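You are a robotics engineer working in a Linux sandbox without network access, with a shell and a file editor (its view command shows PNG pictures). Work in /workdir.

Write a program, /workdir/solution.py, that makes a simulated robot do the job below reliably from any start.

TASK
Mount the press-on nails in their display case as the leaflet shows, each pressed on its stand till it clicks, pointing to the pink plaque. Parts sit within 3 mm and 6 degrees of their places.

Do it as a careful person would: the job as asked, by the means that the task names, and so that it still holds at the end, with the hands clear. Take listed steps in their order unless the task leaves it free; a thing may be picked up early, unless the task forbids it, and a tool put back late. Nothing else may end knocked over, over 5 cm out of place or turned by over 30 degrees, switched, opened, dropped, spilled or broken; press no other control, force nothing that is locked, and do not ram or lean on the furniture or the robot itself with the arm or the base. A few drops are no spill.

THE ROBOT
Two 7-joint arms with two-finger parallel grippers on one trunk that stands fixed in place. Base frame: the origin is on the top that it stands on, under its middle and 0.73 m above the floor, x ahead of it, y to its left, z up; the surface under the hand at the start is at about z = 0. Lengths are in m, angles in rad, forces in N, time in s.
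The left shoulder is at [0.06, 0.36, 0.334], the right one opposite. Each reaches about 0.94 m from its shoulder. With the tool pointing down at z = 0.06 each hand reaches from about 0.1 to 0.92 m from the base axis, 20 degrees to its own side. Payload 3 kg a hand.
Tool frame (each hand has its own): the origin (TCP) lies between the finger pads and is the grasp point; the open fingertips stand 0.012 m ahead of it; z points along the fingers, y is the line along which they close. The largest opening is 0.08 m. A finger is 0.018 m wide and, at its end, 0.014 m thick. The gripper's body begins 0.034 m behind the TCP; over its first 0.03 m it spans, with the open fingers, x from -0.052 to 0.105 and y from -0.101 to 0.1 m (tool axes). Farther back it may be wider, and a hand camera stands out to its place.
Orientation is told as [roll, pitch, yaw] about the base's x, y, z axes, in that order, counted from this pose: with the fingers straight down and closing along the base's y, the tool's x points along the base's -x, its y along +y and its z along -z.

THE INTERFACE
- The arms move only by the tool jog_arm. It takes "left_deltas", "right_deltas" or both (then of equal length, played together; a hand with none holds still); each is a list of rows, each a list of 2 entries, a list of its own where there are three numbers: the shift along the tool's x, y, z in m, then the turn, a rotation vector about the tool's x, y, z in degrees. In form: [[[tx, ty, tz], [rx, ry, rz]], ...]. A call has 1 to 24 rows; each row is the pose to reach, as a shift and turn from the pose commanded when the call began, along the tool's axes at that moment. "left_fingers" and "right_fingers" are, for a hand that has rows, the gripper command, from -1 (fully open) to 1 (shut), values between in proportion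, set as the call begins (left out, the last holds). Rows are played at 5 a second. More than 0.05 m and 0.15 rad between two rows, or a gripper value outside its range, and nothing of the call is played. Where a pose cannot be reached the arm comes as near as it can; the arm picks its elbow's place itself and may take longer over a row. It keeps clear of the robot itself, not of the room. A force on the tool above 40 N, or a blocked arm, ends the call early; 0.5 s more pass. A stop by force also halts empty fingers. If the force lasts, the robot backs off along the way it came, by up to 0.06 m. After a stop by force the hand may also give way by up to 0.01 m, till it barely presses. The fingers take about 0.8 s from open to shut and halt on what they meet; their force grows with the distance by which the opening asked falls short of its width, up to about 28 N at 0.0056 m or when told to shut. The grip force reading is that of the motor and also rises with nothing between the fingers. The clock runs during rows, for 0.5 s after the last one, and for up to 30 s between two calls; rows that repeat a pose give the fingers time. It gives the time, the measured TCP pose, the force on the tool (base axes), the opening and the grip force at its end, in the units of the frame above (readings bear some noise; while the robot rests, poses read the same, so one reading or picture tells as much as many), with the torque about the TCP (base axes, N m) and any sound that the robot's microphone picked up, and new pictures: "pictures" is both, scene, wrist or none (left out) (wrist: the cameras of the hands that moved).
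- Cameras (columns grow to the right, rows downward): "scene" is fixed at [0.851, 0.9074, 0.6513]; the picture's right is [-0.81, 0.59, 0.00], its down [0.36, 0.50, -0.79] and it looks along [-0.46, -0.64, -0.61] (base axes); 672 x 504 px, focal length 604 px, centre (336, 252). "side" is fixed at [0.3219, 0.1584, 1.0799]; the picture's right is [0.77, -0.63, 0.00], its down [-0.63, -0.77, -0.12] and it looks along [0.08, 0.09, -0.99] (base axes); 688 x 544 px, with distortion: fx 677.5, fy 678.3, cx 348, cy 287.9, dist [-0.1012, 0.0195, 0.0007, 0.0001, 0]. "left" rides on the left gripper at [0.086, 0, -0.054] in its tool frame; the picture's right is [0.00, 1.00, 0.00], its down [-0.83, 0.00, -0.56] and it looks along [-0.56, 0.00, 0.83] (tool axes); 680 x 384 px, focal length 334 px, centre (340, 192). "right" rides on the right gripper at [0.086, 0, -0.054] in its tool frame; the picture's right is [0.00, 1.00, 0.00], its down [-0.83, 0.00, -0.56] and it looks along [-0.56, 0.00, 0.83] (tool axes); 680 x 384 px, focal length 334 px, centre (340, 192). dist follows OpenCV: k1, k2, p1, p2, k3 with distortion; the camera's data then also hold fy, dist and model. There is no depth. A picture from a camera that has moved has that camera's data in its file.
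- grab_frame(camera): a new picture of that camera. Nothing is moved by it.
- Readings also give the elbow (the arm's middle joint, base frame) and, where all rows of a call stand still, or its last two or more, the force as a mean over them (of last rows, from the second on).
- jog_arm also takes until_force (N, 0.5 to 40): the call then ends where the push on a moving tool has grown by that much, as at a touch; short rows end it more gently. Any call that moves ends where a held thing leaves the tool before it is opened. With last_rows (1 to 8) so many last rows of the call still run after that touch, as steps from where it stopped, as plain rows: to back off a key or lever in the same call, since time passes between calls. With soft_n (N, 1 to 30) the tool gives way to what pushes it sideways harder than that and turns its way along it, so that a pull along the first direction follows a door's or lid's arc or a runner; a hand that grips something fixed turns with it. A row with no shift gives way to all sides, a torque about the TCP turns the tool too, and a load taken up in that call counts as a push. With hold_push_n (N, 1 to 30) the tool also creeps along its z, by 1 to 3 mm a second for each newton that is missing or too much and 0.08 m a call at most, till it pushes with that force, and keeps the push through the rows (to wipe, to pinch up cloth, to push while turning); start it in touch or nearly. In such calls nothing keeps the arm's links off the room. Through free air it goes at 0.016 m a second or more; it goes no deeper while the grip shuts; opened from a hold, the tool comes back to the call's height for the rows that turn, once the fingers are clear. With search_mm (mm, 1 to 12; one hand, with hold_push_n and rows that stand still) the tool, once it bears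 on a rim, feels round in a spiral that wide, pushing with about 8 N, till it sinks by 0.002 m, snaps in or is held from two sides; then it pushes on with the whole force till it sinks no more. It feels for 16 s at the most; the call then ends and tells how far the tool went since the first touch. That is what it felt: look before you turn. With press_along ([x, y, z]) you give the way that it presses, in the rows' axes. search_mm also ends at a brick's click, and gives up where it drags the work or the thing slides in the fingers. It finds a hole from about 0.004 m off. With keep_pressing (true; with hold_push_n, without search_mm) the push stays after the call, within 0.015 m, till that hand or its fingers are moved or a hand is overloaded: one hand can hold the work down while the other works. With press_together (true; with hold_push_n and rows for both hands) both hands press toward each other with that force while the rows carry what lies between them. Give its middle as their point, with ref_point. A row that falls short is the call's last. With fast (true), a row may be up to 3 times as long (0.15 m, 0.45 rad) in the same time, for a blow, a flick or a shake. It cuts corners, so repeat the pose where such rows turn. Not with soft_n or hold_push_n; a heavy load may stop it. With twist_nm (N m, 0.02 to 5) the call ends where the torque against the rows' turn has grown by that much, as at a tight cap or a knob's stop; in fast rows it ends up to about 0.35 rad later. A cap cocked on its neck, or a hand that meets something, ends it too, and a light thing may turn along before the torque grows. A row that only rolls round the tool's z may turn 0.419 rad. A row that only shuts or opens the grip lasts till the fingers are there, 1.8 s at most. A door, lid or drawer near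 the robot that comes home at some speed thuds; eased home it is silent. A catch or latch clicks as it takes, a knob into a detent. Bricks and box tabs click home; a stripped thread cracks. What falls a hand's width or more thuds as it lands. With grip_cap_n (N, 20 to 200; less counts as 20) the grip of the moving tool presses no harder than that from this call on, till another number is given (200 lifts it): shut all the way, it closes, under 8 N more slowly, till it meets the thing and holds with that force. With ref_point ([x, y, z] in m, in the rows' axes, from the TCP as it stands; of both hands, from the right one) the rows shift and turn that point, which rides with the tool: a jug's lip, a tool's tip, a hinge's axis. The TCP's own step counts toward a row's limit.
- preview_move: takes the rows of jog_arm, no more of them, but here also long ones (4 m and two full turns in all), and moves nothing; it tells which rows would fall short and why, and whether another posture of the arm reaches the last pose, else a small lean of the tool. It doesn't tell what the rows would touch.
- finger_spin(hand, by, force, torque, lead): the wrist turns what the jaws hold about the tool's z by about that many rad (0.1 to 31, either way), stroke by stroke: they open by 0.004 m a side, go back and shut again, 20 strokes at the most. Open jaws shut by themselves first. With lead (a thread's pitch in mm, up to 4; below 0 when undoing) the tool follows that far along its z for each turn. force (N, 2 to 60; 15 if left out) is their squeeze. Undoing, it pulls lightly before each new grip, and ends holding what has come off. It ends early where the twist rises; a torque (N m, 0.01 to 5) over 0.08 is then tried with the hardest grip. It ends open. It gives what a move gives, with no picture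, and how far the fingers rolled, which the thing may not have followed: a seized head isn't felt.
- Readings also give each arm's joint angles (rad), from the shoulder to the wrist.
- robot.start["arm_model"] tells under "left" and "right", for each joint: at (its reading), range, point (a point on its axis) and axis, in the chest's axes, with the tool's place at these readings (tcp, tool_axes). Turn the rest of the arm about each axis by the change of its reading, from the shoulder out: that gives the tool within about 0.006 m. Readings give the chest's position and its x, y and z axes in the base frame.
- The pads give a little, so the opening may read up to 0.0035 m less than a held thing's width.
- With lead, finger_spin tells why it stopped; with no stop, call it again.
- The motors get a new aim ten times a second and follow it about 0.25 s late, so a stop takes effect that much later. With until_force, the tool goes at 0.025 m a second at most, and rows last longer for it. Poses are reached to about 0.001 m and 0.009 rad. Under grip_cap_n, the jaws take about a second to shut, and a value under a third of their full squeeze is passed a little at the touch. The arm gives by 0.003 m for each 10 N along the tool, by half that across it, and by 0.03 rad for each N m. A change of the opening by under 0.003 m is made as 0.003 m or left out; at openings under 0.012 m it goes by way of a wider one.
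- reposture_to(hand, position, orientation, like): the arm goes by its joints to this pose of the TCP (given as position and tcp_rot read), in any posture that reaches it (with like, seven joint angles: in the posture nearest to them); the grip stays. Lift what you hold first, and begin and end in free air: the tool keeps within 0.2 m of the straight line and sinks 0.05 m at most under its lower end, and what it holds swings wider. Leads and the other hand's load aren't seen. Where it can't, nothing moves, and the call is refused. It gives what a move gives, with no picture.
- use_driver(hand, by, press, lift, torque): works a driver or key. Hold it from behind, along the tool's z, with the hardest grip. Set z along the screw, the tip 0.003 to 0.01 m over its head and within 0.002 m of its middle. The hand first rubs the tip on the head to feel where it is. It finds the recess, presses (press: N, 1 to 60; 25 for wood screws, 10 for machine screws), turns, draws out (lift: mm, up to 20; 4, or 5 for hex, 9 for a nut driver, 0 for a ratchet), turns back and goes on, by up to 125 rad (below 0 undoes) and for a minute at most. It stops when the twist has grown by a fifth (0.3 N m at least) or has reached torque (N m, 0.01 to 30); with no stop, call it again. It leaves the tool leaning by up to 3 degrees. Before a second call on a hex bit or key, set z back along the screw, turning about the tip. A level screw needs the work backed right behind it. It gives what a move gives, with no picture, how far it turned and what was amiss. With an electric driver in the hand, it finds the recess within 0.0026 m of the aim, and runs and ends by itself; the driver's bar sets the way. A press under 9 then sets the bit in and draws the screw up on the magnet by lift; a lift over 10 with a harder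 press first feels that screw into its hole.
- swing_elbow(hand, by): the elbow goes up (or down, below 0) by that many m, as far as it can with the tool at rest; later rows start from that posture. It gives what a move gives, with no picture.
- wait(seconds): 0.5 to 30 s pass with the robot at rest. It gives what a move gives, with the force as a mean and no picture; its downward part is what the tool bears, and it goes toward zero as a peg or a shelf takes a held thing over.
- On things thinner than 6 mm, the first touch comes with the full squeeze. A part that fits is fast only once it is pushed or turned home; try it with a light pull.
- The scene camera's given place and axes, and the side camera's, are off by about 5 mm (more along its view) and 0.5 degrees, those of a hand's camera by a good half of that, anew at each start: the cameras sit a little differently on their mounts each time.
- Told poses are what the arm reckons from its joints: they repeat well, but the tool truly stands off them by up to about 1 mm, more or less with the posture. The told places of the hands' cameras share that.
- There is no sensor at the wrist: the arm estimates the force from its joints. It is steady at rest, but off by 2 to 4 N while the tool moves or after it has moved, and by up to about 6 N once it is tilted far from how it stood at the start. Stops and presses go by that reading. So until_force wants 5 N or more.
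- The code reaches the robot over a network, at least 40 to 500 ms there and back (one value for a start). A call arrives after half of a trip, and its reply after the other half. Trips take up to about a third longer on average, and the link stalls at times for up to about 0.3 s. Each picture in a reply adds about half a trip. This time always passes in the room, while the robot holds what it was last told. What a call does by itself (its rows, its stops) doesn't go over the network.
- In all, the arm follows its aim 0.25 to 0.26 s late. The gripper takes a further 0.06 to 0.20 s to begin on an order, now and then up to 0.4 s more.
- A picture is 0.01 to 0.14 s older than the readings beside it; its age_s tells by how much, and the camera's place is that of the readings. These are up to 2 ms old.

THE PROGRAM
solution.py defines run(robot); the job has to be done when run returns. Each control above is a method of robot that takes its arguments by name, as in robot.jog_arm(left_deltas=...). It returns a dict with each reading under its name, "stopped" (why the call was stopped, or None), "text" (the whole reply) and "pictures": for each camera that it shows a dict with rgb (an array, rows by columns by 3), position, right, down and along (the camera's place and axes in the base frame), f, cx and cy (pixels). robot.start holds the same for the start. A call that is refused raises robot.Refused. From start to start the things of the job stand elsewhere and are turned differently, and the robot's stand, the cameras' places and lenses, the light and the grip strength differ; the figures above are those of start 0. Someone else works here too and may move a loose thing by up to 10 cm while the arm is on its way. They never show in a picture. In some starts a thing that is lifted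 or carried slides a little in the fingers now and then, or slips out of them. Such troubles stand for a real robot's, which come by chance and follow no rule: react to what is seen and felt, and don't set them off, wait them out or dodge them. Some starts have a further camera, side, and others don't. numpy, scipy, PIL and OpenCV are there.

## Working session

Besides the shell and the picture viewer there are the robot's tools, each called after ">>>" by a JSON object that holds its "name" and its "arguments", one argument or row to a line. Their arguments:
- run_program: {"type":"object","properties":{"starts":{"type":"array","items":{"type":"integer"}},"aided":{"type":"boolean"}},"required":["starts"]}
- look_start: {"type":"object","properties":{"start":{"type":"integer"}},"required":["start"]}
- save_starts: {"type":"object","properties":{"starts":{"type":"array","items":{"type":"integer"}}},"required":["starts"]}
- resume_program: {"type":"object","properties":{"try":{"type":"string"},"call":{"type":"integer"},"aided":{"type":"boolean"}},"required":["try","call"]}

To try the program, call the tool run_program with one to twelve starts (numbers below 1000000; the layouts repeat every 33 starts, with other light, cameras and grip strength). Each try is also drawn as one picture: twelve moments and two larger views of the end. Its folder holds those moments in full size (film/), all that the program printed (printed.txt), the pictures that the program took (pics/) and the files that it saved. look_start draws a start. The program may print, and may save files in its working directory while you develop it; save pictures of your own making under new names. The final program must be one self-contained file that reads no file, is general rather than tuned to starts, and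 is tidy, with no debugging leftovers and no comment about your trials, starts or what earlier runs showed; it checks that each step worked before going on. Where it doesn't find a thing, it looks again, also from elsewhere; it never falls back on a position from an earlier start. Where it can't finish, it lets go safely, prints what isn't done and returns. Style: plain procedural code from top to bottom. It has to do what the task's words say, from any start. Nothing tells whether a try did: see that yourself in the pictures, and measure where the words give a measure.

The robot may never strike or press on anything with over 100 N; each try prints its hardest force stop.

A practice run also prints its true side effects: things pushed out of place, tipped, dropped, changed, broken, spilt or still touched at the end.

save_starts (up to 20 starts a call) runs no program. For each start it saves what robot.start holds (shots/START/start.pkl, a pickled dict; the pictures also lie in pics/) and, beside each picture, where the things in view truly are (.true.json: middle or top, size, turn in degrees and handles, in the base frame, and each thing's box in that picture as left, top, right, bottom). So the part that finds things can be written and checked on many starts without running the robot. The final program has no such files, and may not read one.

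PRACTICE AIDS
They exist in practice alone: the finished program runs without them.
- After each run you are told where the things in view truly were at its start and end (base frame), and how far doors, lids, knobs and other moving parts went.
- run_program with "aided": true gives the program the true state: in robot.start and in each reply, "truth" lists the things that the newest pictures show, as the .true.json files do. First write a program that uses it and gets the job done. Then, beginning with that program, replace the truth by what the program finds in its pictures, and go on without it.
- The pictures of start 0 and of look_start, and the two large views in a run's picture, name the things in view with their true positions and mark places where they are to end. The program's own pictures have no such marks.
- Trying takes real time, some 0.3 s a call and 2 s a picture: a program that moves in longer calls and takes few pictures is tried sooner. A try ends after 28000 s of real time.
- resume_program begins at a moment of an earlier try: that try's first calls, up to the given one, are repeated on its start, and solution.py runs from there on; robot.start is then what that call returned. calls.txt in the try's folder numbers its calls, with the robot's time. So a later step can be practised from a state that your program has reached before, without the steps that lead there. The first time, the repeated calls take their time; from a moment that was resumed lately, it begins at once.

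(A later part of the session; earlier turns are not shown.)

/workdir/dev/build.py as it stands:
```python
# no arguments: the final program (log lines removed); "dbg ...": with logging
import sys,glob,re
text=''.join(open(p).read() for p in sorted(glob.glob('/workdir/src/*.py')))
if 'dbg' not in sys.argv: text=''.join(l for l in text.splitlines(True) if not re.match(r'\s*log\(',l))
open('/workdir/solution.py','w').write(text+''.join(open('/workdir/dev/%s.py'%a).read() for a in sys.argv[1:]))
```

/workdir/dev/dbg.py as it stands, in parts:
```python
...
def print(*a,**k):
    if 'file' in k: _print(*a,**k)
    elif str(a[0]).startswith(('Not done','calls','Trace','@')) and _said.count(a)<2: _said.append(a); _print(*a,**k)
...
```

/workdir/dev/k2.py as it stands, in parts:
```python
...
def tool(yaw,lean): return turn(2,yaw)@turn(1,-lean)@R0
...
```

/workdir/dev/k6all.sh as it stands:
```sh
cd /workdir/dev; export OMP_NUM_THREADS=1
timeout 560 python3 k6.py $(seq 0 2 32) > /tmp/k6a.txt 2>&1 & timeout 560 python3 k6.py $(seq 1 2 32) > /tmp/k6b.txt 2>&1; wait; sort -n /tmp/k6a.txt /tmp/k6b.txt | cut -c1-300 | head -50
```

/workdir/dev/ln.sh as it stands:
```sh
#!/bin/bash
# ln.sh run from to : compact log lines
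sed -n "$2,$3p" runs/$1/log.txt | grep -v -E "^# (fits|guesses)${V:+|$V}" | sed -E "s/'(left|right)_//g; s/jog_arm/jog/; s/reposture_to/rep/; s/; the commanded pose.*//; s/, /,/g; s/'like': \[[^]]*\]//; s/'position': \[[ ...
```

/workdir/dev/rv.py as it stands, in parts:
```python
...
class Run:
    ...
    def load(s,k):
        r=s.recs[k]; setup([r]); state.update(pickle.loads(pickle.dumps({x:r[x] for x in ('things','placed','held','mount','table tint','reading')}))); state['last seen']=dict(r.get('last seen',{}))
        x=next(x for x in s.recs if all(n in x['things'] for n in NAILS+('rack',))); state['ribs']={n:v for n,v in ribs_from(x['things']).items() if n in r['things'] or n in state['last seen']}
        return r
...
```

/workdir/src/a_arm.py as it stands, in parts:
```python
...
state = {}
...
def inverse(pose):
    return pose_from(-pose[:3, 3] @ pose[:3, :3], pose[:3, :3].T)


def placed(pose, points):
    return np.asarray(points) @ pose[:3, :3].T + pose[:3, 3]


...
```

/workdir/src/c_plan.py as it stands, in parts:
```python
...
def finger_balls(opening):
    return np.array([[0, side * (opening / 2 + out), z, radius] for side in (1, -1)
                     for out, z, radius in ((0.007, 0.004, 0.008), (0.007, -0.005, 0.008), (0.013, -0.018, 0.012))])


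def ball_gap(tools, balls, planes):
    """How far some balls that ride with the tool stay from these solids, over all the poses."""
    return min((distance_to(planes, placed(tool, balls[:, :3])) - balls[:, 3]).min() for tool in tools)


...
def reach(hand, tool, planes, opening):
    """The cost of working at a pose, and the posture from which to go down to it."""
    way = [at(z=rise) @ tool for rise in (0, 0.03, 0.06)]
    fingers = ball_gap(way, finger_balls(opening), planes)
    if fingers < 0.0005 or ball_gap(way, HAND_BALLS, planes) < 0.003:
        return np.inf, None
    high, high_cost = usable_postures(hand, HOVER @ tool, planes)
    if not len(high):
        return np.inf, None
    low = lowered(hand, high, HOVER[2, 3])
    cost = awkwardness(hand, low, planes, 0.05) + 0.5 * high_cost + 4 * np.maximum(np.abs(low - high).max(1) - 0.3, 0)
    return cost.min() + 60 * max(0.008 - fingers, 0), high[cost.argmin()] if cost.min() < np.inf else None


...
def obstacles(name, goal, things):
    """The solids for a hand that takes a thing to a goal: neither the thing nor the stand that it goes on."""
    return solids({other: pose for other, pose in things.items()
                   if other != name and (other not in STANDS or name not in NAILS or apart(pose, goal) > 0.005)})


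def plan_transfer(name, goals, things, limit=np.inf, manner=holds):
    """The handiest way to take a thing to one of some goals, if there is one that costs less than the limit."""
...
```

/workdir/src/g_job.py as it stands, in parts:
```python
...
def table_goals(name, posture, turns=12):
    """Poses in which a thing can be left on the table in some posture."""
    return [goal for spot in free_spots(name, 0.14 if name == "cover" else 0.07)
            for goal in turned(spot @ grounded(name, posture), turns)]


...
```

View /tmp/v.png

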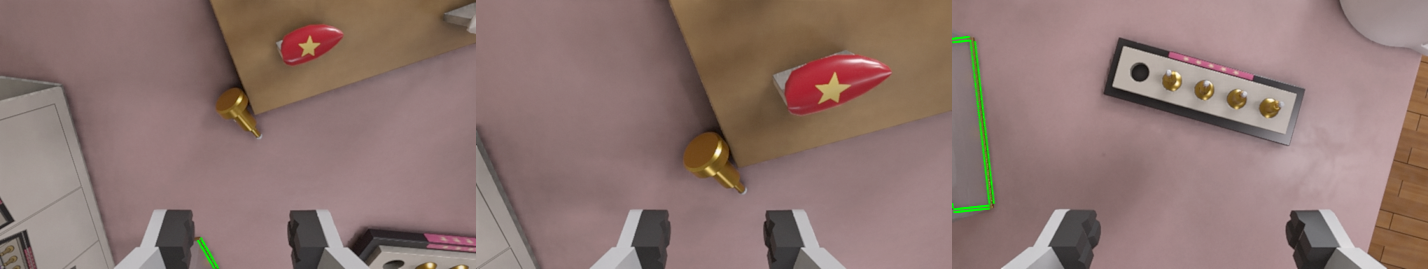

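```bash
cd /workdir && sed -n 86,322p src/c_plan.py
```

```text
    return name in NAILS and abs(hold[1, 1]) > 0.95


def holds(name, pose, planes):
    """The ways to hold a thing as it rests: what each costs, the tool's pose in the thing's axes, the opening before."""
    if name in NAILS and not is_perched(pose):
        return lying_nail_holds(name, pose, planes)
    lengthwise, spare, leans = pose[:3, 0], 0.022, (0, 0.25, -0.2)
    if name in NAILS:
        grips, lengthwise, spare = [(0, at(0, 0.002, -0.003))], pose[:3, 1], 0.008
        leans = (0, 0.15, -0.15, 0.3, -0.3, 0.45, -0.42, 0.6)
    elif name in STANDS and is_upright(pose):
        grips = [(0, at(z=0.021)), (2, at(z=0.027)), (4, at(z=0.031))]
        leans = (0, 0.25, -0.25, 0.5, -0.45, 0.75, -0.7, 0.9, 1, 1.1)
    elif name in STANDS:
        grips, lengthwise, spare = [(0, at(z=0.0225))], pose[:3, 2], 0.012
        leans = (-0.42, -0.3, -0.15, 0, 0.3, 0.6)
    elif name == "cover":
        grips = [(30 * abs(x), at(x, 0, 0.052)) for x in (0, -0.03, 0.03, -0.06, 0.06, -0.09, 0.09)]
        leans += (0.5, -0.45, 0.75, 1)
    elif name == "base":
        grips = [(10 * abs(x), at(x, 0, 0.009)) for x in (0, -0.05, 0.05, -0.09, 0.09)]
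        leans += (0.5, -0.45)
    else:
        grips, lengthwise, spare = [(0, rib @ at(z=-0.007)) for rib in free_ribs()], pose[:3, 1], 0.013
    found, opening = [], min(width_across(name) + spare, 0.08)
    itself = bounds(placed(pose, points_of(name)), yaw_of(pose))[None]
    for extra, grip in grips:
        point = (pose @ grip)[:3, 3]
        for yaw in math.atan2(lengthwise[1], lengthwise[0]) + np.array([0, math.pi]):
            floor = max(floor_under(placed(at(*point, yaw), (0, side * opening / 2, 0)), planes) for side in (1, -1))
            for lean in leans if floor < point[2] + 0.002 else ():
                tool = at(*point, yaw, lean) @ DOWNWARD @ at(z=-0.004)
                tool[2, 3] = max(tool[2, 3], floor + finger_drop(tool) + 0.001)
                if name != "cover" or ball_gap([tool], HAND_BALLS, itself) > 0.003:
                    found.append((extra + 3 * abs(lean), inverse(pose) @ tool, opening))
    return found


def lying_nail_holds(name, pose, planes):
    """A nail on its back is taken by its sides; face up, these lie on the ground, so its ends are better."""
    tips = floor_under(pose[:3, 3], planes) + 0.0013
    sides, ends = (*placed(pose, (0, 0.002, 0))[:2], tips), (*pose[:2, 3], tips)
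    ways = [(4 * is_upright(pose), sides, yaw, width_across(name) + 0.008) for yaw in (math.pi / 2, -math.pi / 2)]
    ways += [(0, ends, yaw, END_OPENING) for yaw in (0, math.pi) if is_upright(pose)]
    return [(extra + 6 * abs(lean), inverse(pose) @ tips_at(point, yaw_of(pose) + yaw, lean), opening)
            for extra, point, yaw, opening in ways for lean in (0, 0.15, -0.15, 0.3, -0.3, 0.45)[:6 if is_upright(pose) else 3]]


def span(name, pose, yaw, planes):
    """The box round a lying thing along some yaw: its least corner, at the height for the fingertips, its middle and its far corner."""
    points = placed(pose, points_of(name)) @ turn(2, yaw)
    low, middle, high = np.linspace(points.min(0), points.max(0), 3)
    low[2] = max(low[2], floor_under(pose[:3, 3] + (0, 0, 0.003), planes)) + 0.0017
    return low, middle, high


def rough_holds(name, pose, planes):
    """The ways to get a small thing out of a tight spot, gripped from any side; a lying stand also by its foot."""
    best_yaw, found = math.pi / 2 * (name in NAILS and not is_upright(pose)), []
    for yaw in np.arange(0, 6.2, math.pi / 6):
        axes = turn(2, yaw_of(pose) + yaw)
        low, middle, high = span(name, pose, yaw_of(pose) + yaw, planes)
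        cost = 2 * abs(math.sin(2 * yaw)) + 4 * abs(math.sin(yaw - best_yaw))
        grips = [(1, middle[0] + shift, 0) for shift in (0.005, -0.005)]
        for along in [middle[0]] + [placed(pose, (0, 0, 0.003)) @ axes[:, 0]] * (name in STANDS and abs(math.sin(yaw)) < 0.6):
            grips += [(3 * abs(lean) + 50 * abs(along - middle[0]), along, lean) for lean in (0, 0.3, -0.3, 0.6)]
        for extra, along, lean in grips:
            tool = tips_at(axes @ (along, middle[1], low[2]), yaw_of(pose) + yaw, lean)
            found.append((cost + extra, inverse(pose) @ tool, high[1] - low[1] + 0.007))
    return found


def touches(name, pose, planes):
    """The ways to set the shut fingertips, or one of the open ones, on a nail's crest, right over its stand."""
    return [(max(40 * lean, -80 * lean) + abs(math.cos(yaw)) + 30 * abs(aside),
             tips_at((0, 0.0018, 0.0039), yaw, lean, 0.0002) @ at(y=aside), max(2 * abs(aside) - 0.011, 0))
            for yaw in np.arange(0, 6.2, math.pi / 6) for lean in (0, 0.1, -0.1, 0.25, -0.25, 0.45)
            for aside in (0, 0.025, -0.025, 0.045, -0.045)]


def rubs(name, pose, planes):
    """The ways to set the shut fingertips on a lying nail so as to drag it."""
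    return [(3 * abs(lean) + 500 * short, inverse(pose) @ tips_at(placed(at(*pose[:3, 3], yaw), (short, 0, 0.0035)), yaw, lean), 0)
            for yaw in np.arange(0, 6.2, math.pi / 8) for lean in (0, 0.3, -0.3, 0.45, -0.45, 0.6, 0.8, 1)
            for short in (0, 0.003)[:1 + (lean > 0.5)]]


def shoves(name, pose, planes):
    """The ways to set the fingertips behind a lying thing so as to push it, each with the goal that it leads to."""
    found = []
    for way in yaw_of(pose) + np.arange(0, 6.2, math.pi / 12):
        axes, (low, middle, high) = turn(2, way), span(name, pose, way, planes)
        path = [at(*length * axes[:, 0]) for length in np.linspace(0, 0.075, 9)]
        lack = crowding(name, (path[-1] @ pose)[None, :3, 3] * (1, 1, 0), 0.09)[0]
        for (quarter, opening), lean, aside in itertools.product(
                ((0, 0.008), (2, 0.008), (0, 0), (1, 0), (2, 0), (3, 0)), (0, 0.3, 0.6, 0.9), (0, 0.004, -0.004)):
            behind = 0.013 + 0.004 * (quarter % 2) + (high[2] - low[2]) * math.tan(lean) * (quarter == 0)
            tool = at(*axes @ (low[0] - behind, middle[1] + aside, 0), way + quarter * math.pi / 2, lean) @ DOWNWARD @ at(z=-0.01)
            tool[2, 3] = low[2] + finger_drop(tool)
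            if ball_gap([step @ tool for step in path], finger_balls(opening), planes) > 0.001:
                cost = 60 * lack + 3 * lean + 200 * (abs(aside) + 0.008 - opening)
                found.append((cost, inverse(pose) @ tool, opening, path[-1] @ pose))
    return found


def alike(name, pose):
    """The poses in which a thing is just as it is in this one."""
    return turned(pose, 24 if name in STANDS and is_upright(pose) else 2 if name == "cover" else 1)


def cheapest(hand, poses, hold, planes, opening):
    """Of some poses of a held thing, the handiest: its cost, the posture above it and the pose."""
    return min(((*reach(hand, pose @ hold, planes, opening), pose) for pose in poses), key=lambda option: option[0])


def obstacles(name, goal, things):
    """The solids for a hand that takes a thing to a goal: neither the thing nor the stand that it goes on."""
    return solids({other: pose for other, pose in things.items()
                   if other != name and (other not in STANDS or name not in NAILS or apart(pose, goal) > 0.005)})


def plan_transfer(name, goals, things, limit=np.inf, manner=holds):
    """The handiest way to take a thing to one of some goals, if there is one that costs less than the limit."""
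    planes = obstacles(name, goals[0], things)
    later = obstacles(name, goals[0], without(things, *riders(name)))
    ways = manner(name, things[name], planes)
    if len(alike(name, things[name])) > 1:
        ways = [way for way in ways if way[1][0, 0] < 0]
    options = [(extra + 0.6 * (hand != state["near"]), hand, *way) for hand in SIDE for extra, *way in ways]
    best = {"cost": np.inf, "name": name}
    for extra, hand, hold, opening, *own_goals in sorted(options, key=lambda option: option[0]):
        if extra + 0.3 > min(best["cost"], limit):
            break
        pick, joints, pose = cheapest(hand, alike(name, things[name]), hold, planes, opening)
        if extra + pick < min(best["cost"], limit):
            put, _, goal = cheapest(hand, own_goals or goals, hold, later, opening - 0.002)
            if extra + pick + put < min(best["cost"], limit):
                best = {"cost": extra + pick + put, "name": name, "hand": hand, "hold": hold, "opening": opening,
                        "joints": joints, "pose": pose, "goal": goal, "manner": manner}
    return best


def plan_meeting(hand, name, hold):
    """Where the two hands can face each other, with a nail's hollow side toward the hand that holds it.

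    Gives that hand's posture, the other's posture a little way off, and the other's hold on the nail's ends."""
    planes, other, options = solids(without(state["things"], name)), OTHER[hand], []
    for along, height, slant in itertools.product((0.36, 0.48), (0.17, 0.28), (0, 0.4, 0.8)):
        for spin in np.arange(0.2, 6.2, math.pi / 4):
            nail = (at(*room_point(along, 0.08, height), -SIDE[state["near"]] * slant, roll=SIDE[hand] * math.pi / 2)
                    @ at(yaw=spin))
            giving, giving_cost = usable_postures(hand, nail @ hold, planes)
            for ends in turned(at(z=0.007) @ DOWNWARD, 2) if len(giving) else ():
                waiting, waiting_cost = usable_postures(other, nail @ ends @ at(z=-0.09), planes)
                taking_cost = usable_postures(other, nail @ ends, planes)[1]
                if len(waiting) and len(taking_cost):
                    options.append((giving_cost.min() + waiting_cost.min() + taking_cost.min() + 5 * height,
                                    giving[giving_cost.argmin()], waiting[waiting_cost.argmin()], ends))
    if not options:
        raise Trouble("the hands can't meet")
    log("meeting cost %.1f" % min(option[0] for option in options))
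    return min(options, key=lambda option: option[0])[1:]


def crowding(name, spots, room):
    """How much some places lack of this much room for a thing, and of a fair distance from the robot and the table's edge."""
    feet = np.linalg.norm(spots[:, None, :2] - TRUNK_BALLS[[0, 5, 10], :2], axis=-1).min(1)
    return (np.maximum(room - distance_to(solids(without(state["things"], name)), spots), 0) + np.maximum(0.3 - feet, 0) / 2
            + 3 * np.maximum(TABLE_EDGE + 0.1 - spots @ state["inward"], 0))


def ways_out(name):
    """The roomiest of the poses to which a lying nail can be dragged."""
    pose, shifts = state["things"][name], rings((0.07, 0))
    paths = pose[:3, 3] + (0, 0, 0.004) + np.linspace(0.2 * shifts, shifts, 12)
    gap = distance_to(solids(without(state["things"], name)), paths).min(0)
    lack = crowding(name, paths[-1] * (1, 1, 0), 0.09) + 10 * np.maximum(0.012 - gap, 0)
    return [at(*shift) @ pose for shift in shifts[lack < lack.min() + 0.025]]


def free_spots(name, room):
    """Places on the table this far from everything else: near the thing, near the base and between the arms."""
    things, found = state["things"], []
    spots = np.array([room_point(along, inward, 0.005) for along in np.arange(0.05, 0.85, 0.04)
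                      for inward in np.arange(TABLE_EDGE + 0.14, 0.32, 0.04)])
    lack = crowding(name, spots, room)
    for middle in (things[name][:3, 3], things["base"][:3, 3], (0.4, 0, 0), (0.4, 0, 0)):
        spot = spots[(10 * lack + np.linalg.norm(spots - middle, axis=1)).argmin()]
        found.append(at(*spot[:2]))
        lack[np.linalg.norm(spots - spot, axis=1) < 0.09] = np.inf
    return found


def riders(name):
    """The nails that go with a thing when it is slid."""
    things = state["things"]
    return [nail for nail in NAILS if name == "rack" and nail in things and is_on_rib(things[nail])]


def moved_to(name, pose):
    """The things as they would be with one of them elsewhere."""
    things = state["things"]
    return {**things, **{other: pose @ inverse(things[name]) @ things[other] for other in [name] + riders(name)}}


def is_on_rib(pose):
    return abs(pose[2, 3] - ON_RIB) < 0.004


def is_perched(pose):
    """Whether a nail rests on a rib or on a stand."""
    return is_on_rib(pose) or abs(pose[2, 3] - ON_STAND) < 0.005


def has_fallen(name):
    """Whether a stand or a nail has left its first place and lies about."""
    return name in state["last seen"] and (name in STANDS or name in NAILS and not is_perched(state["things"][name]))


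def small_shifts(name):
    """Poses to which the base or the rack can be slid while staying close to where it was found."""
    home, things = state["home"][name], state["things"]
    others = solids(without(things, name, *riders("rack")))
    rim = points_of(name) * (1, 1, 0) + (0, 0, 0.005)
    poses = [at(0.04 * math.cos(way), 0.04 * math.sin(way)) @ home @ at(yaw=yaw)
             for yaw in (0, 0.22, -0.22, 0.42, -0.42) for way in np.arange(0, 6.2, math.pi / 4)]
    poses += [home @ at(yaw=yaw) for yaw in (0.42, -0.42)]

    def gap(pose):
        points = placed(pose, rim)
        feet = np.linalg.norm(points[:, None, :2] - TRUNK_BALLS[:10, :2], axis=-1) - TRUNK_BALLS[:10, 3]
        return min(distance_to(others, points).min(), feet.min())

    needed = min(0.008, gap(things[name]) - 0.001)
    return [pose for pose in poses
            if all(gap(things[name] @ nudge(share * between(things[name], pose))) > needed for share in (0.35, 0.7, 1))]
```

```bash
cd /workdir && W=170 dev/ln.sh 050_start485 332 338; cat > /tmp/t.py <<'EOF'
import sys; sys.path.insert(0,'/workdir/dev')
from rv import *
np.set_printoptions(precision=4)
r=Run('050_start485'); r.load(49); th=state['things']; name='stand 2'
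for m in (rough_holds,):
    p=plan_transfer(name,table_goals(name,th[name]),th,manner=m); tool=p['pose']@p['hold']; print(p['cost'],p['opening'],tool[:3,3],th['rack'][:3,3],th[name][:3,3])
    b=finger_balls(p['opening']); print(placed(inverse(th['rack'])@tool,b[:,:3])[[0,3]], ball_gap([tool],b,obstacles(name,p['goal'],th)))
EOF
python3 /tmp/t.py
```

```text
# plan stand 2 left cost 4.2 lean -0.00
176 rep l {} [0.406,0.0568,0.1037] [0.002,0.002,0.92] F [3.0,-1.2,-0.2] w 0.08
177 jog l {(2,[[0.0,0.0,0.0]),fingers': -0.004} [0.406,0.0567,0.1037] [0.002,0.002,0.92] F [3.0,-1.2,-0.1] w 0.04
178 picture 50 left
# confirm stand 2 0.64 moved [-0.1 -0.5 0.5 -0.3 1.6 -0.0] | err 1.7 1.8 -2.8 yaw 0 tilt 105 T 103
179 jog l {(5,[[-0.0007,0.0,0.0556]),uf: 12} [0.4066,0.0574,0.0488] [-0.009,0.026,0.929] F [0.4,-1.6,0.8] w 0.04
4.165328006646032 0.0401710472178261 [0.4062 0.0568 0.014 ] [0.3018 0.023  0.    ] [0.4017 0.0382 0.0107]
[[ 0.071  -0.0658  0.01  ]
 [ 0.0514 -0.1163  0.01  ]] 0.0009523667988510023
```

```bash
cd /workdir && python3 - <<'EOF'
import sys; sys.path.insert(0,'/workdir/dev'); from ed import *
sub(C,'''    return cost.min() + 60 * max(0.008 - fingers, 0), high''','''    cost += 60 * max(0.008 - fingers, 0) + 1000 * max(0.003 - fingers, 0)
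    return cost.min(), high''')
EOF
python3 dev/build.py dbg; cd dev; bash k6all.sh 2>&1 | tail -36 | cut -c1-110 | awk '{printf "%s | ", $0}' | cut -c1-1500
```

```text
0 l SLIDE base r1.5 Rr4/-0.30 press r 4o Br4/-0.15 <white inf -> 3.6 rack> SLIDE rack r1.1 32s | 1 l <stand 1 5.6 -> 2.3 stand 1> <red inf -> 2.2 cover> 48s | 2 r SLIDE base l1.9 Br7/0.30 <green 8.8 -> 3.2 rack> SLIDE rack r0.5 24s | 3 l SLIDE base l2.5 Rr5/0.30 press r 6o <blue 10.1 -> 8.4 rack> SLIDE rack l0.4 Br7/0.30 press b 15o Wl5/0.30  | 4 l SLIDE base l3.1 Sl5/-0.45 <stand 3 5.8 -> 4.2 stand 3> <stand 0 8.0 -> 4.0 stand 0> press r 3o <blue inf - | 5 l SLIDE base r2.9 <purple inf -> 3.0 rack> SLIDE rack r1.3 41s | 6 l SLIDE base r0.7 Sl4/-0.45 <purple 9.1 -> 2.5 rack> SLIDE rack r0.9 31s | 7 l Bl5/-0.30 5s | 8 r <stand 1 10.6 -> 9.5 cover> Sl9/-0.70 99s | 9 r Sl6/0.75 Br5/0.15 Wr5/0.15 Cl5/-0.20@-0.09 19s | 10 l 4s | 11 r SLIDE base l0.6 Wr4/0.15 30s | 12 l Sl5/0.90 <white inf -> 2.3 rack> SLIDE rack l0.4 8s | 13 l <white 5.9 -> 2.9 rack> SLIDE rack r1.6 <purple 5.8 -> 2.7 rack> SLIDE rack r1.5 Gr5/-0.30 28s | 14 l <blue inf -> 3.1 rack> SLIDE rack r1.2 <purple inf -> 2.6 rack> SLIDE rack r1.2 20s | 15 r SLIDE base l0.7 Sl4/-0.45 Sl6/-0.70 Rr4/0.30 62s | 16 r <stand 3 15.8 -> 15.2 stand 3> Sl13/1.10 Gr5/0.30 12s | 17 l SLIDE base l0.6 <purple inf -> 3.3 rack> SLIDE rack r3.2 28s | 18 r SLIDE base l2.5 Sr5/0.75 <red 5.4 -> 4.5 red> <blue 6.8 -> 5.0 blue> Wl4/0.30 Gr5/0.30 30s | 19 r SLIDE base l1.2 Br5/0.30 Wl5/0.30 Gr5/0.30 23s | 20 l SLIDE base l5.4 press r 3o press b 3o press w 3o press p 3o press g 4o 31s | 21 r SLIDE base l0.6 <blue 5.5 -> 4.5 blue> <white 10.5 -> 
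```

>>> {"name": "run_program", "arguments": {
  "starts": [496,497,498,499,500,501,502,503,504,505,506,507],
  "aided": true
}}

```text
start 496: the program ran to its end; ended at 1341 s after 644 calls; force stops 0; side effects: none; picture: runs/051_start496/film.png
truly, at the start (base frame, m): nail display base middle [0.343, 0.293, 0.011], turned -135.0 degrees; nail stand middle [0.569, 0.359, 0.023], turned 43.0 degrees; nail stand middle [0.592, 0.489, 0.023], turned -49.0 degrees; nail stand middle [0.454, 0.512, 0.023], turned -73.0 degrees; nail stand middle [0.436, 0.111, 0.023], turned -7.0 degrees; nail stand middle [0.32, 0.375, 0.023], turned 130.0 degrees; clear cover middle [0.403, 0.217, 0.034], turned 45.0 degrees; red nail tip middle [0.302, 0.08, 0.03], turned -124.0 degrees; white nail tip middle [0.241, 0.144, 0.03], turned 56.0 degrees; purple nail tip middle [0.28, 0.042, 0.03], turned 56.0 degrees; green nail tip middle [0.215, 0.113, 0.031], turned -124.0 degrees; leaflet middle [0.594, -0.018, 0.133], turned -136.0 degrees; nail drying block middle [0.258, 0.084, 0.016], turned -124.0 degrees
truly, at the end (base frame, m): nail display base middle [0.343, 0.294, 0.011], turned -135.0 degrees; nail stand middle [0.37, 0.321, 0.037], turned -137.0 degrees; nail stand middle [0.289, 0.24, 0.037], turned -94.0 degrees; nail stand middle [0.316, 0.267, 0.037], turned 75.0 degrees; nail stand middle [0.397, 0.348, 0.037], turned 171.0 degrees; nail stand middle [0.343, 0.294, 0.037], turned 25.0 degrees; clear cover middle [0.343, 0.293, 0.048], turned 45.0 degrees; red nail tip middle [0.395, 0.349, 0.058], turned -134.0 degrees; blue nail tip middle [0.368, 0.322, 0.058], turned -134.0 degrees; white nail tip middle [0.342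, 0.295, 0.058], turned -134.0 degrees; purple nail tip middle [0.315, 0.268, 0.058], turned -135.0 degrees; green nail tip middle [0.288, 0.242, 0.058], turned -135.0 degrees; nail drying block middle [0.258, 0.084, 0.016], turned -124.0 degrees; nail polish bottle middle [0.265, -0.4, 0.037], turned -149.0 degrees; leaflet middle [0.594, -0.018, 0.133], turned -136.0 degrees
calls 644 pics 154 real 1547 cpu 196

start 497: the program ran to its end; ended at 1269 s after 662 calls; force stops 0; side effects: none; picture: runs/051_start497/film.png
truly, at the start (base frame, m): nail display base middle [0.22, -0.239, 0.011], turned 171.0 degrees; nail stand middle [0.025, -0.202, 0.023], turned -105.0 degrees; nail stand middle [0.246, -0.047, 0.023], turned -117.0 degrees; nail stand middle [0.323, -0.148, 0.023], turned 166.0 degrees; nail stand middle [0.097, -0.132, 0.023], turned -11.0 degrees; nail stand middle [0.218, 0.028, 0.023], turned -59.0 degrees; clear cover middle [0.387, -0.061, 0.034], turned -64.0 degrees; red nail tip middle [0.393, -0.338, 0.03], turned -45.0 degrees; blue nail tip middle [0.373, -0.446, 0.03], turned -45.0 degrees; white nail tip middle [0.319, -0.387, 0.03], turned 135.0 degrees; purple nail tip middle [0.426, -0.367, 0.03], turned 135.0 degrees; green nail tip middle [0.345, -0.418, 0.031], turned -45.0 degrees; leaflet middle [0.566, 0.097, 0.133], turned -50.0 degrees; nail drying block middle [0.381, -0.381, 0.016], turned -45.0 degrees
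truly, at the end (base frame, m): nail display base middle [0.248, -0.21, 0.011], turned 159.0 degrees; nail stand middle [0.177, -0.183, 0.037], turned -66.0 degrees; nail stand middle [0.284, -0.224, 0.037], turned -14.0 degrees; nail stand middle [0.319, -0.238, 0.037], turned 115.0 degrees; nail stand middle [0.248, -0.21, 0.037], turned -107.0 degrees; nail stand middle [0.213, -0.197, 0.037], turned -166.0 degrees; clear cover middle [0.247, -0.21, 0.048], turned 159.0 degrees; red nail tip middle [0.32, -0.236, 0.058], turned 159.0 degrees; blue nail tip middle [0.284, -0.223, 0.058], turned 159.0 degrees; white nail tip middle [0.249, -0.208, 0.058], turned 160.0 degrees; purple nail tip middle [0.213, -0.195, 0.058], turned 159.0 degrees; green nail tip middle [0.178, -0.181, 0.058], turned 158.0 degrees; nail drying block middle [0.41, -0.351, 0.016], turned -68.0 degrees; leaflet middle [0.566, 0.097, 0.133], turned -50.0 degrees
calls 662 pics 152 real 1456 cpu 126

start 498: the program ran to its end; ended at 1847 s after 974 calls; force stops 1, the hardest at 40 N; side effects: none; picture: runs/051_start498/film.png
truly, at the start (base frame, m): nail display base middle [0.263, 0.443, 0.011], turned 43.0 degrees; nail stand middle [0.625, 0.204, 0.023], turned 169.0 degrees; nail stand middle [0.48, 0.279, 0.023], turned 24.0 degrees; nail stand middle [0.586, 0.389, 0.023], turned -71.0 degrees; nail stand middle [0.537, 0.266, 0.023], turned -172.0 degrees; nail stand middle [0.42, -0.014, 0.023], turned 147.0 degrees; clear cover middle [0.265, 0.145, 0.034], turned 146.0 degrees; red nail tip middle [0.265, -0.063, 0.03], turned -151.0 degrees; blue nail tip middle [0.167, -0.014, 0.03], turned -151.0 degrees; white nail tip middle [0.239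, 0.021, 0.03], turned 29.0 degrees; purple nail tip middle [0.228, -0.087, 0.03], turned 29.0 degrees; green nail tip middle [0.202, 0.005, 0.031], turned -151.0 degrees; leaflet middle [0.649, 0.005, 0.133], turned -136.0 degrees; nail drying block middle [0.227, -0.04, 0.016], turned -151.0 degrees
truly, at the end (base frame, m): nail display base middle [0.244, 0.557, 0.011], turned 20.0 degrees; nail stand middle [0.279, 0.569, 0.037], turned 40.0 degrees; nail stand middle [0.172, 0.531, 0.037], turned -2.0 degrees; nail stand middle [0.208, 0.544, 0.037], turned -51.0 degrees; nail stand middle [0.244, 0.557, 0.037], turned 1.0 degrees; nail stand middle [0.315, 0.582, 0.037], turned 2.0 degrees; clear cover middle [0.265, 0.145, 0.034], turned 146.0 degrees; red nail tip middle [0.574, 0.29, 0.003], turned -87.0 degrees; blue nail tip middle [0.167, -0.014, 0.03], turned -151.0 degrees; white nail tip middle [0.239, 0.021, 0.03], turned 29.0 degrees; purple nail tip middle [0.228, -0.087, 0.03], turned 29.0 degrees; green nail tip middle [0.202, 0.005, 0.031], turned -151.0 degrees; nail polish bottle middle [0.23, -0.506, 0.037], turned -149.0 degrees; nail drying block middle [0.227, -0.04, 0.016], turned -151.0 degrees; nail polish bottle middle [0.173, -0.612, 0.037], turned -128.0 degrees
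Not done: red nail, blue nail, white nail, purple nail, green nail, cover
calls 974 pics 256 real 2087 cpu 272

start 499: the program ran to its end; ended at 1412 s after 718 calls; force stops 1, the hardest at 40 N; side effects: none; picture: runs/051_start499/film.png
truly, at the start (base frame, m): nail display base middle [0.256, 0.371, 0.011], turned -159.0 degrees; nail stand middle [0.59, 0.503, 0.023], turned 64.0 degrees; nail stand middle [0.448, 0.463, 0.023], turned 168.0 degrees; nail stand middle [0.397, 0.274, 0.023], turned -176.0 degrees; nail stand middle [0.374, 0.538, 0.023], turned 99.0 degrees; nail stand middle [0.466, 0.353, 0.023], turned -157.0 degrees; clear cover middle [0.538, 0.247, 0.034], turned 25.0 degrees; red nail tip middle [0.141, 0.185, 0.03], turned -103.0 degrees; blue nail tip middle [0.04, 0.145, 0.03], turned -103.0 degrees; white nail tip middle [0.061, 0.222, 0.03], turned 77.0 degrees; purple nail tip middle [0.135, 0.141, 0.03], turned 77.0 degrees; green nail tip middle [0.049, 0.184, 0.031], turned -103.0 degrees; leaflet middle [0.696, 0.098, 0.133], turned -139.0 degrees; nail drying block middle [0.099, 0.172, 0.016], turned -103.0 degrees
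truly, at the end (base frame, m): nail display base middle [0.28, 0.344, 0.011], turned -139.0 degrees; nail stand middle [0.223, 0.295, 0.037], turned 125.0 degrees; nail stand middle [0.338, 0.394, 0.037], turned -136.0 degrees; nail stand middle [0.309, 0.369, 0.037], turned -90.0 degrees; nail stand middle [0.252, 0.32, 0.037], turned 169.0 degrees; nail stand middle [0.281, 0.344, 0.037], turned -59.0 degrees; clear cover middle [0.28, 0.344, 0.048], turned 41.0 degrees; red nail tip middle [0.337, 0.396, 0.058], turned -138.0 degrees; blue nail tip middle [0.308, 0.371, 0.058], turned -140.0 degrees; white nail tip middle [0.28, 0.346, 0.058], turned -139.0 degrees; purple nail tip middle [0.25, 0.321, 0.058], turned -139.0 degrees; green nail tip middle [0.222, 0.296, 0.058], turned -136.0 degrees; nail polish bottle middle [0.265, -0.4, 0.037], turned -149.0 degrees; nail drying block middle [0.129, 0.143, 0.016], turned -91.0 degrees; nail polish bottle middle [0.209, -0.506, 0.037], turned -128.0 degrees
calls 718 pics 144 real 1674 cpu 191

start 500: the program ran to its end; ended at 895 s after 457 calls; force stops 0; side effects: none; picture: runs/051_start500/film.png
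truly, at the start (base frame, m): nail display base middle [0.29, 0.327, 0.011], turned 79.0 degrees; nail stand middle [0.479, 0.4, 0.023], turned -66.0 degrees; nail stand middle [0.556, 0.316, 0.023], turned -55.0 degrees; nail stand middle [0.51, 0.464, 0.023], turned -155.0 degrees; nail stand middle [0.63, 0.248, 0.023], turned 124.0 degrees; nail stand middle [0.626, 0.382, 0.023], turned -57.0 degrees; clear cover middle [0.47, 0.208, 0.034], turned 179.0 degrees; red nail tip middle [0.195, 0.055, 0.03], turned -155.0 degrees; blue nail tip middle [0.101, 0.11, 0.03], turned -155.0 degrees; white nail tip middle [0.175, 0.141, 0.03], turned 25.0 degrees; purple nail tip middle [0.157, 0.033, 0.03], turned 25.0 degrees; green nail tip middle [0.137, 0.127, 0.031], turned -155.0 degrees; leaflet middle [0.655, -0.022, 0.133], turned -125.0 degrees
truly, at the end (base frame, m): nail display base middle [0.318, 0.299, 0.011], turned 56.0 degrees; nail stand middle [0.276, 0.237, 0.037], turned -25.0 degrees; nail stand middle [0.297, 0.269, 0.037], turned 61.0 degrees; nail stand middle [0.318, 0.3, 0.037], turned -159.0 degrees; nail stand middle [0.361, 0.363, 0.037], turned 165.0 degrees; nail stand middle [0.34, 0.331, 0.037], turned -17.0 degrees; clear cover middle [0.318, 0.299, 0.048], turned -124.0 degrees; red nail tip middle [0.277, 0.236, 0.058], turned 56.0 degrees; blue nail tip middle [0.298, 0.268, 0.058], turned 56.0 degrees; white nail tip middle [0.32, 0.299, 0.058], turned 54.0 degrees; purple nail tip middle [0.341, 0.33, 0.058], turned 57.0 degrees; green nail tip middle [0.363, 0.362, 0.058], turned 57.0 degrees; nail drying block middle [0.199, 0.079, 0.016], turned -142.0 degrees
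calls 457 pics 99 real 1126 cpu 103

start 501: the program ran to its end; ended at 865 s after 432 calls; force stops 0; side effects: none; picture: runs/051_start501/film.png
truly, at the start (base frame, m): nail display base middle [0.305, 0.26, 0.011], turned 169.0 degrees; nail stand middle [0.61, 0.282, 0.023], turned 106.0 degrees; nail stand middle [0.541, 0.522, 0.023], turned 57.0 degrees; nail stand middle [0.511, 0.25, 0.023], turned -122.0 degrees; nail stand middle [0.55, 0.413, 0.023], turned 163.0 degrees; nail stand middle [0.468, 0.329, 0.023], turned -163.0 degrees; clear cover middle [0.442, 0.072, 0.034], turned 72.0 degrees; red nail tip middle [0.197, 0.075, 0.03], turned -152.0 degrees; blue nail tip middle [0.101, 0.126, 0.03], turned -152.0 degrees; white nail tip middle [0.173, 0.16, 0.03], turned 28.0 degrees; purple nail tip middle [0.16, 0.051, 0.03], turned 28.0 degrees; green nail tip middle [0.136, 0.144, 0.031], turned -152.0 degrees; leaflet middle [0.676, -0.018, 0.133], turned -130.0 degrees
truly, at the end (base frame, m): nail display base middle [0.331, 0.233, 0.011], turned -179.0 degrees; nail stand middle [0.332, 0.233, 0.037], turned 35.0 degrees; nail stand middle [0.256, 0.231, 0.037], turned -17.0 degrees; nail stand middle [0.408, 0.234, 0.037], turned -31.0 degrees; nail stand middle [0.294, 0.232, 0.037], turned -30.0 degrees; nail stand middle [0.37, 0.233, 0.037], turned -131.0 degrees; clear cover middle [0.331, 0.233, 0.048], turned 1.0 degrees; red nail tip middle [0.408, 0.236, 0.058], turned -179.0 degrees; blue nail tip middle [0.37, 0.235, 0.058], turned -180.0 degrees; white nail tip middle [0.332, 0.235, 0.058], turned -179.0 degrees; purple nail tip middle [0.294, 0.234, 0.058], turned -178.0 degrees;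 green nail tip middle [0.256, 0.233, 0.058], turned -178.0 degrees; nail drying block middle [0.202, 0.099, 0.016], turned -128.0 degrees; leaflet middle [0.676, -0.018, 0.133], turned -130.0 degrees
calls 432 pics 95 real 1069 cpu 88

start 502: the program ran to its end; ended at 689 s after 391 calls; force stops 0; side effects: none; picture: runs/051_start502/film.png
truly, at the start (base frame, m): nail display base middle [0.325, 0.171, 0.011], turned -135.0 degrees; nail stand middle [0.449, 0.081, 0.023], turned 114.0 degrees; nail stand middle [0.273, 0.378, 0.023], turned 35.0 degrees; nail stand middle [0.311, 0.024, 0.023], turned 9.0 degrees; nail stand middle [0.248, 0.221, 0.023], turned 1.0 degrees; nail stand middle [0.238, 0.325, 0.023], turned -152.0 degrees; clear cover middle [0.486, 0.208, 0.034], turned -137.0 degrees; red nail tip middle [0.223, -0.046, 0.03], turned -124.0 degrees; blue nail tip middle [0.114, -0.047, 0.03], turned -124.0 degrees; white nail tip middle [0.162, 0.017, 0.03], turned 56.0 degrees; purple nail tip middle [0.201, -0.085, 0.03], turned 56.0 degrees; green nail tip middle [0.136, -0.014, 0.031], turned -124.0 degrees; leaflet middle [0.627, -0.02, 0.133], turned -134.0 degrees
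truly, at the end (base frame, m): nail display base middle [0.326, 0.171, 0.011], turned -135.0 degrees; nail stand middle [0.326, 0.171, 0.037], turned 39.0 degrees; nail stand middle [0.272, 0.117, 0.037], turned -40.0 degrees; nail stand middle [0.352, 0.199, 0.037], turned -172.0 degrees; nail stand middle [0.379, 0.225, 0.037], turned -29.0 degrees; nail stand middle [0.299, 0.144, 0.037], turned 132.0 degrees; clear cover middle [0.326, 0.171, 0.048], turned -135.0 degrees; red nail tip middle [0.378, 0.226, 0.058], turned -134.0 degrees; blue nail tip middle [0.351, 0.2, 0.058], turned -134.0 degrees; white nail tip middle [0.324, 0.172, 0.058], turned -133.0 degrees; purple nail tip middle [0.298, 0.146, 0.058], turned -134.0 degrees; green nail tip middle [0.271, 0.119, 0.058], turned -136.0 degrees; nail drying block middle [0.186, -0.05, 0.016], turned -121.0 degrees; leaflet middle [0.627, -0.02, 0.133], turned -134.0 degrees
calls 391 pics 82 real 805 cpu 59

start 503: the program ran to its end; ended at 695 s after 391 calls; force stops 0; side effects: none; picture: runs/051_start503/film.png
truly, at the start (base frame, m): nail display base middle [0.36, -0.245, 0.011], turned 134.0 degrees; nail stand middle [0.182, -0.271, 0.023], turned -33.0 degrees; nail stand middle [0.114, -0.247, 0.023], turned 135.0 degrees; nail stand middle [0.34, -0.408, 0.023], turned -157.0 degrees; nail stand middle [0.274, -0.302, 0.023], turned 112.0 degrees; nail stand middle [0.438, -0.08, 0.023], turned -60.0 degrees; clear cover middle [0.427, -0.158, 0.034], turned -44.0 degrees; red nail tip middle [0.565, -0.339, 0.03], turned -36.0 degrees; blue nail tip middle [0.563, -0.449, 0.03], turned -36.0 degrees; white nail tip middle [0.5, -0.399, 0.03], turned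 144.0 degrees; purple nail tip middle [0.603, -0.362, 0.03], turned 144.0 degrees; green nail tip middle [0.531, -0.425, 0.031], turned -36.0 degrees; leaflet middle [0.588, 0.096, 0.133], turned -42.0 degrees; nail drying block middle [0.561, -0.383, 0.016], turned -36.0 degrees
truly, at the end (base frame, m): nail display base middle [0.36, -0.245, 0.011], turned 134.0 degrees; nail stand middle [0.333, -0.219, 0.037], turned 86.0 degrees; nail stand middle [0.307, -0.191, 0.037], turned 164.0 degrees; nail stand middle [0.36, -0.246, 0.037], turned -67.0 degrees; nail stand middle [0.413, -0.3, 0.037], turned 172.0 degrees; nail stand middle [0.386, -0.273, 0.037], turned 77.0 degrees; clear cover middle [0.36, -0.246, 0.048], turned -46.0 degrees; red nail tip middle [0.414, -0.299, 0.058], turned 134.0 degrees; blue nail tip middle [0.387, -0.272, 0.058], turned 135.0 degrees; white nail tip middle [0.361, -0.245, 0.058], turned 134.0 degrees; purple nail tip middle [0.335, -0.217, 0.058], turned 134.0 degrees; green nail tip middle [0.308, -0.189, 0.058], turned 135.0 degrees; nail drying block middle [0.561, -0.383, 0.016], turned -36.0 degrees; leaflet middle [0.588, 0.096, 0.133], turned -42.0 degrees
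calls 391 pics 86 real 983 cpu 159

start 504: the program ran to its end; ended at 709 s after 388 calls; force stops 0; side effects: none; picture: runs/051_start504/film.png
truly, at the start (base frame, m): nail display base middle [0.325, -0.249, 0.011], turned -44.0 degrees; nail stand middle [0.233, -0.089, 0.023], turned 157.0 degrees; nail stand middle [0.079, -0.046, 0.023], turned -63.0 degrees; nail stand middle [0.293, -0.423, 0.023], turned -162.0 degrees; nail stand middle [0.384, -0.191, 0.023], turned 81.0 degrees; nail stand middle [0.352, -0.106, 0.023], turned 143.0 degrees; clear cover middle [0.153, -0.266, 0.034], turned -56.0 degrees; red nail tip middle [0.504, -0.326, 0.03], turned -43.0 degrees; blue nail tip middle [0.487, -0.434, 0.03], turned -43.0 degrees; white nail tip middle [0.431, -0.377, 0.03], turned 137.0 degrees; purple nail tip middle [0.538, -0.353, 0.03], turned 137.0 degrees; green nail tip middle [0.458, -0.407, 0.031], turned -43.0 degrees; nail drying block middle [0.494, -0.369, 0.016], turned -43.0 degrees; leaflet middle [0.65, -0.076, 0.133], turned -44.0 degrees; nail polish bottle middle [1.036, -0.301, 0.037], turned -59.0 degrees
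truly, at the end (base frame, m): nail display base middle [0.325, -0.249, 0.011], turned -44.0 degrees; nail stand middle [0.325, -0.25, 0.037], turned 143.0 degrees; nail stand middle [0.379, -0.303, 0.037], turned 3.0 degrees; nail stand middle [0.352, -0.276, 0.037], turned -162.0 degrees; nail stand middle [0.271, -0.196, 0.037], turned 51.0 degrees; nail stand middle [0.298, -0.223, 0.037], turned -97.0 degrees; clear cover middle [0.325, -0.25, 0.048], turned -44.0 degrees; red nail tip middle [0.27, -0.197, 0.058], turned -45.0 degrees; blue nail tip middle [0.297, -0.224, 0.058], turned -44.0 degrees; white nail tip middle [0.324, -0.251, 0.058], turned -45.0 degrees; purple nail tip middle [0.351, -0.277, 0.058], turned -43.0 degrees; green nail tip middle [0.378, -0.304, 0.058], turned -44.0 degrees; nail drying block middle [0.494, -0.369, 0.016], turned -43.0 degrees; nail polish bottle middle [0.371, 0.414, 0.037], turned -41.0 degrees; nail polish bottle middle [0.265, 0.47, 0.037], turned -37.0 degrees; leaflet middle [0.65, -0.076, 0.133], turned -44.0 degrees
calls 388 pics 84 real 871 cpu 72

start 505: the program ran to its end; ended at 740 s after 382 calls; force stops 0; side effects: none; picture: runs/051_start505/film.png
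truly, at the start (base frame, m): nail display base middle [0.335, 0.227, 0.011], turned -142.0 degrees; nail stand middle [0.38, 0.43, 0.023], turned -101.0 degrees; nail stand middle [0.422, 0.347, 0.023], turned 30.0 degrees; nail stand middle [0.538, 0.453, 0.023], turned 38.0 degrees; nail stand middle [0.589, 0.326, 0.023], turned -153.0 degrees; nail stand middle [0.484, 0.084, 0.023], turned -94.0 degrees; clear cover middle [0.63, 0.277, 0.034], turned -132.0 degrees; red nail tip middle [0.301, -0.035, 0.03], turned -120.0 degrees; blue nail tip middle [0.192, -0.043, 0.03], turned -120.0 degrees; white nail tip middle [0.236, 0.024, 0.03], turned 60.0 degrees; purple nail tip middle [0.282, -0.075, 0.03], turned 60.0 degrees; green nail tip middle [0.212, -0.009, 0.031], turned -120.0 degrees; leaflet middle [0.591, -0.036, 0.133], turned -144.0 degrees; nail drying block middle [0.257, -0.035, 0.016], turned -120.0 degrees
truly, at the end (base frame, m): nail display base middle [0.335, 0.227, 0.011], turned -143.0 degrees; nail stand middle [0.335, 0.228, 0.037], turned -94.0 degrees; nail stand middle [0.395, 0.274, 0.037], turned 36.0 degrees; nail stand middle [0.275, 0.181, 0.037], turned -90.0 degrees; nail stand middle [0.305, 0.205, 0.037], turned 8.0 degrees; nail stand middle [0.365, 0.251, 0.037], turned 155.0 degrees; clear cover middle [0.335, 0.228, 0.048], turned 38.0 degrees; red nail tip middle [0.394, 0.276, 0.058], turned -142.0 degrees; blue nail tip middle [0.364, 0.252, 0.058], turned -143.0 degrees; white nail tip middle [0.334, 0.229, 0.058], turned -142.0 degrees; purple nail tip middle [0.304, 0.206, 0.058], turned -141.0 degrees; green nail tip middle [0.274, 0.183, 0.058], turned -141.0 degrees; nail drying block middle [0.257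, -0.035, 0.016], turned -120.0 degrees; nail polish bottle middle [0.265, -0.47, 0.037], turned -149.0 degrees; leaflet middle [0.591, -0.036, 0.133], turned -144.0 degrees; nail polish bottle middle [0.209, -0.576, 0.037], turned -128.0 degrees
calls 382 pics 82 real 844 cpu 56

start 506: the program ran to its end; ended at 646 s after 373 calls; force stops 0; side effects: none; picture: runs/051_start506/film.png
truly, at the start (base frame, m): nail display base middle [0.232, -0.148, 0.011], turned -77.0 degrees; nail stand middle [0.293, -0.415, 0.023], turned -27.0 degrees; nail stand middle [0.331, 0.018, 0.023], turned 30.0 degrees; nail stand middle [0.439, -0.096, 0.023], turned 106.0 degrees; nail stand middle [0.379, -0.309, 0.023], turned 164.0 degrees; nail stand middle [0.388, -0.24, 0.023], turned 121.0 degrees; clear cover middle [0.552, -0.237, 0.034], turned -43.0 degrees; red nail tip middle [0.46, -0.396, 0.03], turned -61.0 degrees; blue nail tip middle [0.412, -0.494, 0.03], turned -61.0 degrees; white nail tip middle [0.376, -0.423, 0.03], turned 119.0 degrees; purple nail tip middle [0.485, -0.432, 0.03], turned 119.0 degrees; green nail tip middle [0.393, -0.459, 0.031], turned -61.0 degrees; leaflet middle [0.652, -0.049, 0.133], turned -40.0 degrees; nail drying block middle [0.438, -0.434, 0.016], turned -61.0 degrees
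truly, at the end (base frame, m): nail display base middle [0.26, -0.118, 0.011], turned -65.0 degrees; nail stand middle [0.293, -0.187, 0.037], turned -137.0 degrees; nail stand middle [0.228, -0.049, 0.037], turned 85.0 degrees; nail stand middle [0.244, -0.084, 0.037], turned 67.0 degrees; nail stand middle [0.277, -0.153, 0.037], turned -170.0 degrees; nail stand middle [0.261, -0.119, 0.037], turned 13.0 degrees; clear cover middle [0.26, -0.118, 0.048], turned -64.0 degrees; red nail tip middle [0.226, -0.05, 0.058], turned -64.0 degrees; blue nail tip middle [0.243, -0.085, 0.058], turned -65.0 degrees; white nail tip middle [0.259, -0.119, 0.058], turned -64.0 degrees; purple nail tip middle [0.275, -0.153, 0.058], turned -65.0 degrees; green nail tip middle [0.291, -0.188, 0.058], turned -65.0 degrees; leaflet middle [0.652, -0.049, 0.133], turned -40.0 degrees; nail drying block middle [0.438, -0.434, 0.016], turned -61.0 degrees
calls 373 pics 80 real 862 cpu 86

start 507: the program ran to its end; ended at 661 s after 390 calls; force stops 0; side effects: none; picture: runs/051_start507/film.png
truly, at the start (base frame, m): nail display base middle [0.398, 0.62, 0.011], turned 175.0 degrees; nail stand middle [0.219, 0.361, 0.023], turned 152.0 degrees; nail stand middle [0.226, 0.427, 0.023], turned 16.0 degrees; nail stand middle [0.508, 0.242, 0.023], turned 175.0 degrees; nail stand middle [0.344, 0.448, 0.023], turned -110.0 degrees; nail stand middle [0.454, 0.081, 0.023], turned 54.0 degrees; clear cover middle [0.348, 0.243, 0.034], turned -107.0 degrees; red nail tip middle [0.304, 0.031, 0.03], turned -136.0 degrees; blue nail tip middle [0.197, 0.052, 0.03], turned -136.0 degrees; white nail tip middle [0.257, 0.105, 0.03], turned 44.0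 degrees; purple nail tip middle [0.275, -0.002, 0.03], turned 44.0 degrees; green nail tip middle [0.225, 0.08, 0.031], turned -136.0 degrees; leaflet middle [0.576, -0.017, 0.133], turned -127.0 degrees; nail drying block middle [0.262, 0.043, 0.016], turned -136.0 degrees
truly, at the end (base frame, m): nail display base middle [0.398, 0.62, 0.011], turned 175.0 degrees; nail stand middle [0.322, 0.626, 0.037], turned -130.0 degrees; nail stand middle [0.359, 0.624, 0.037], turned 116.0 degrees; nail stand middle [0.473, 0.613, 0.037], turned 35.0 degrees; nail stand middle [0.398, 0.62, 0.037], turned -10.0 degrees; nail stand middle [0.435, 0.616, 0.037], turned -56.0 degrees; clear cover middle [0.398, 0.619, 0.048], turned -5.0 degrees; red nail tip middle [0.473, 0.614, 0.058], turned 174.0 degrees; blue nail tip middle [0.436, 0.618, 0.058], turned 175.0 degrees; white nail tip middle [0.398, 0.622, 0.058], turned 177.0 degrees; purple nail tip middle [0.36, 0.625, 0.058], turned 173.0 degrees; green nail tip middle [0.322, 0.628, 0.058], turned 176.0 degrees; nail polish bottle middle [0.265, -0.4, 0.037], turned -149.0 degrees; nail polish bottle middle [0.209, -0.506, 0.037], turned -128.0 degrees
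calls 390 pics 87 real 785 cpu 63
```

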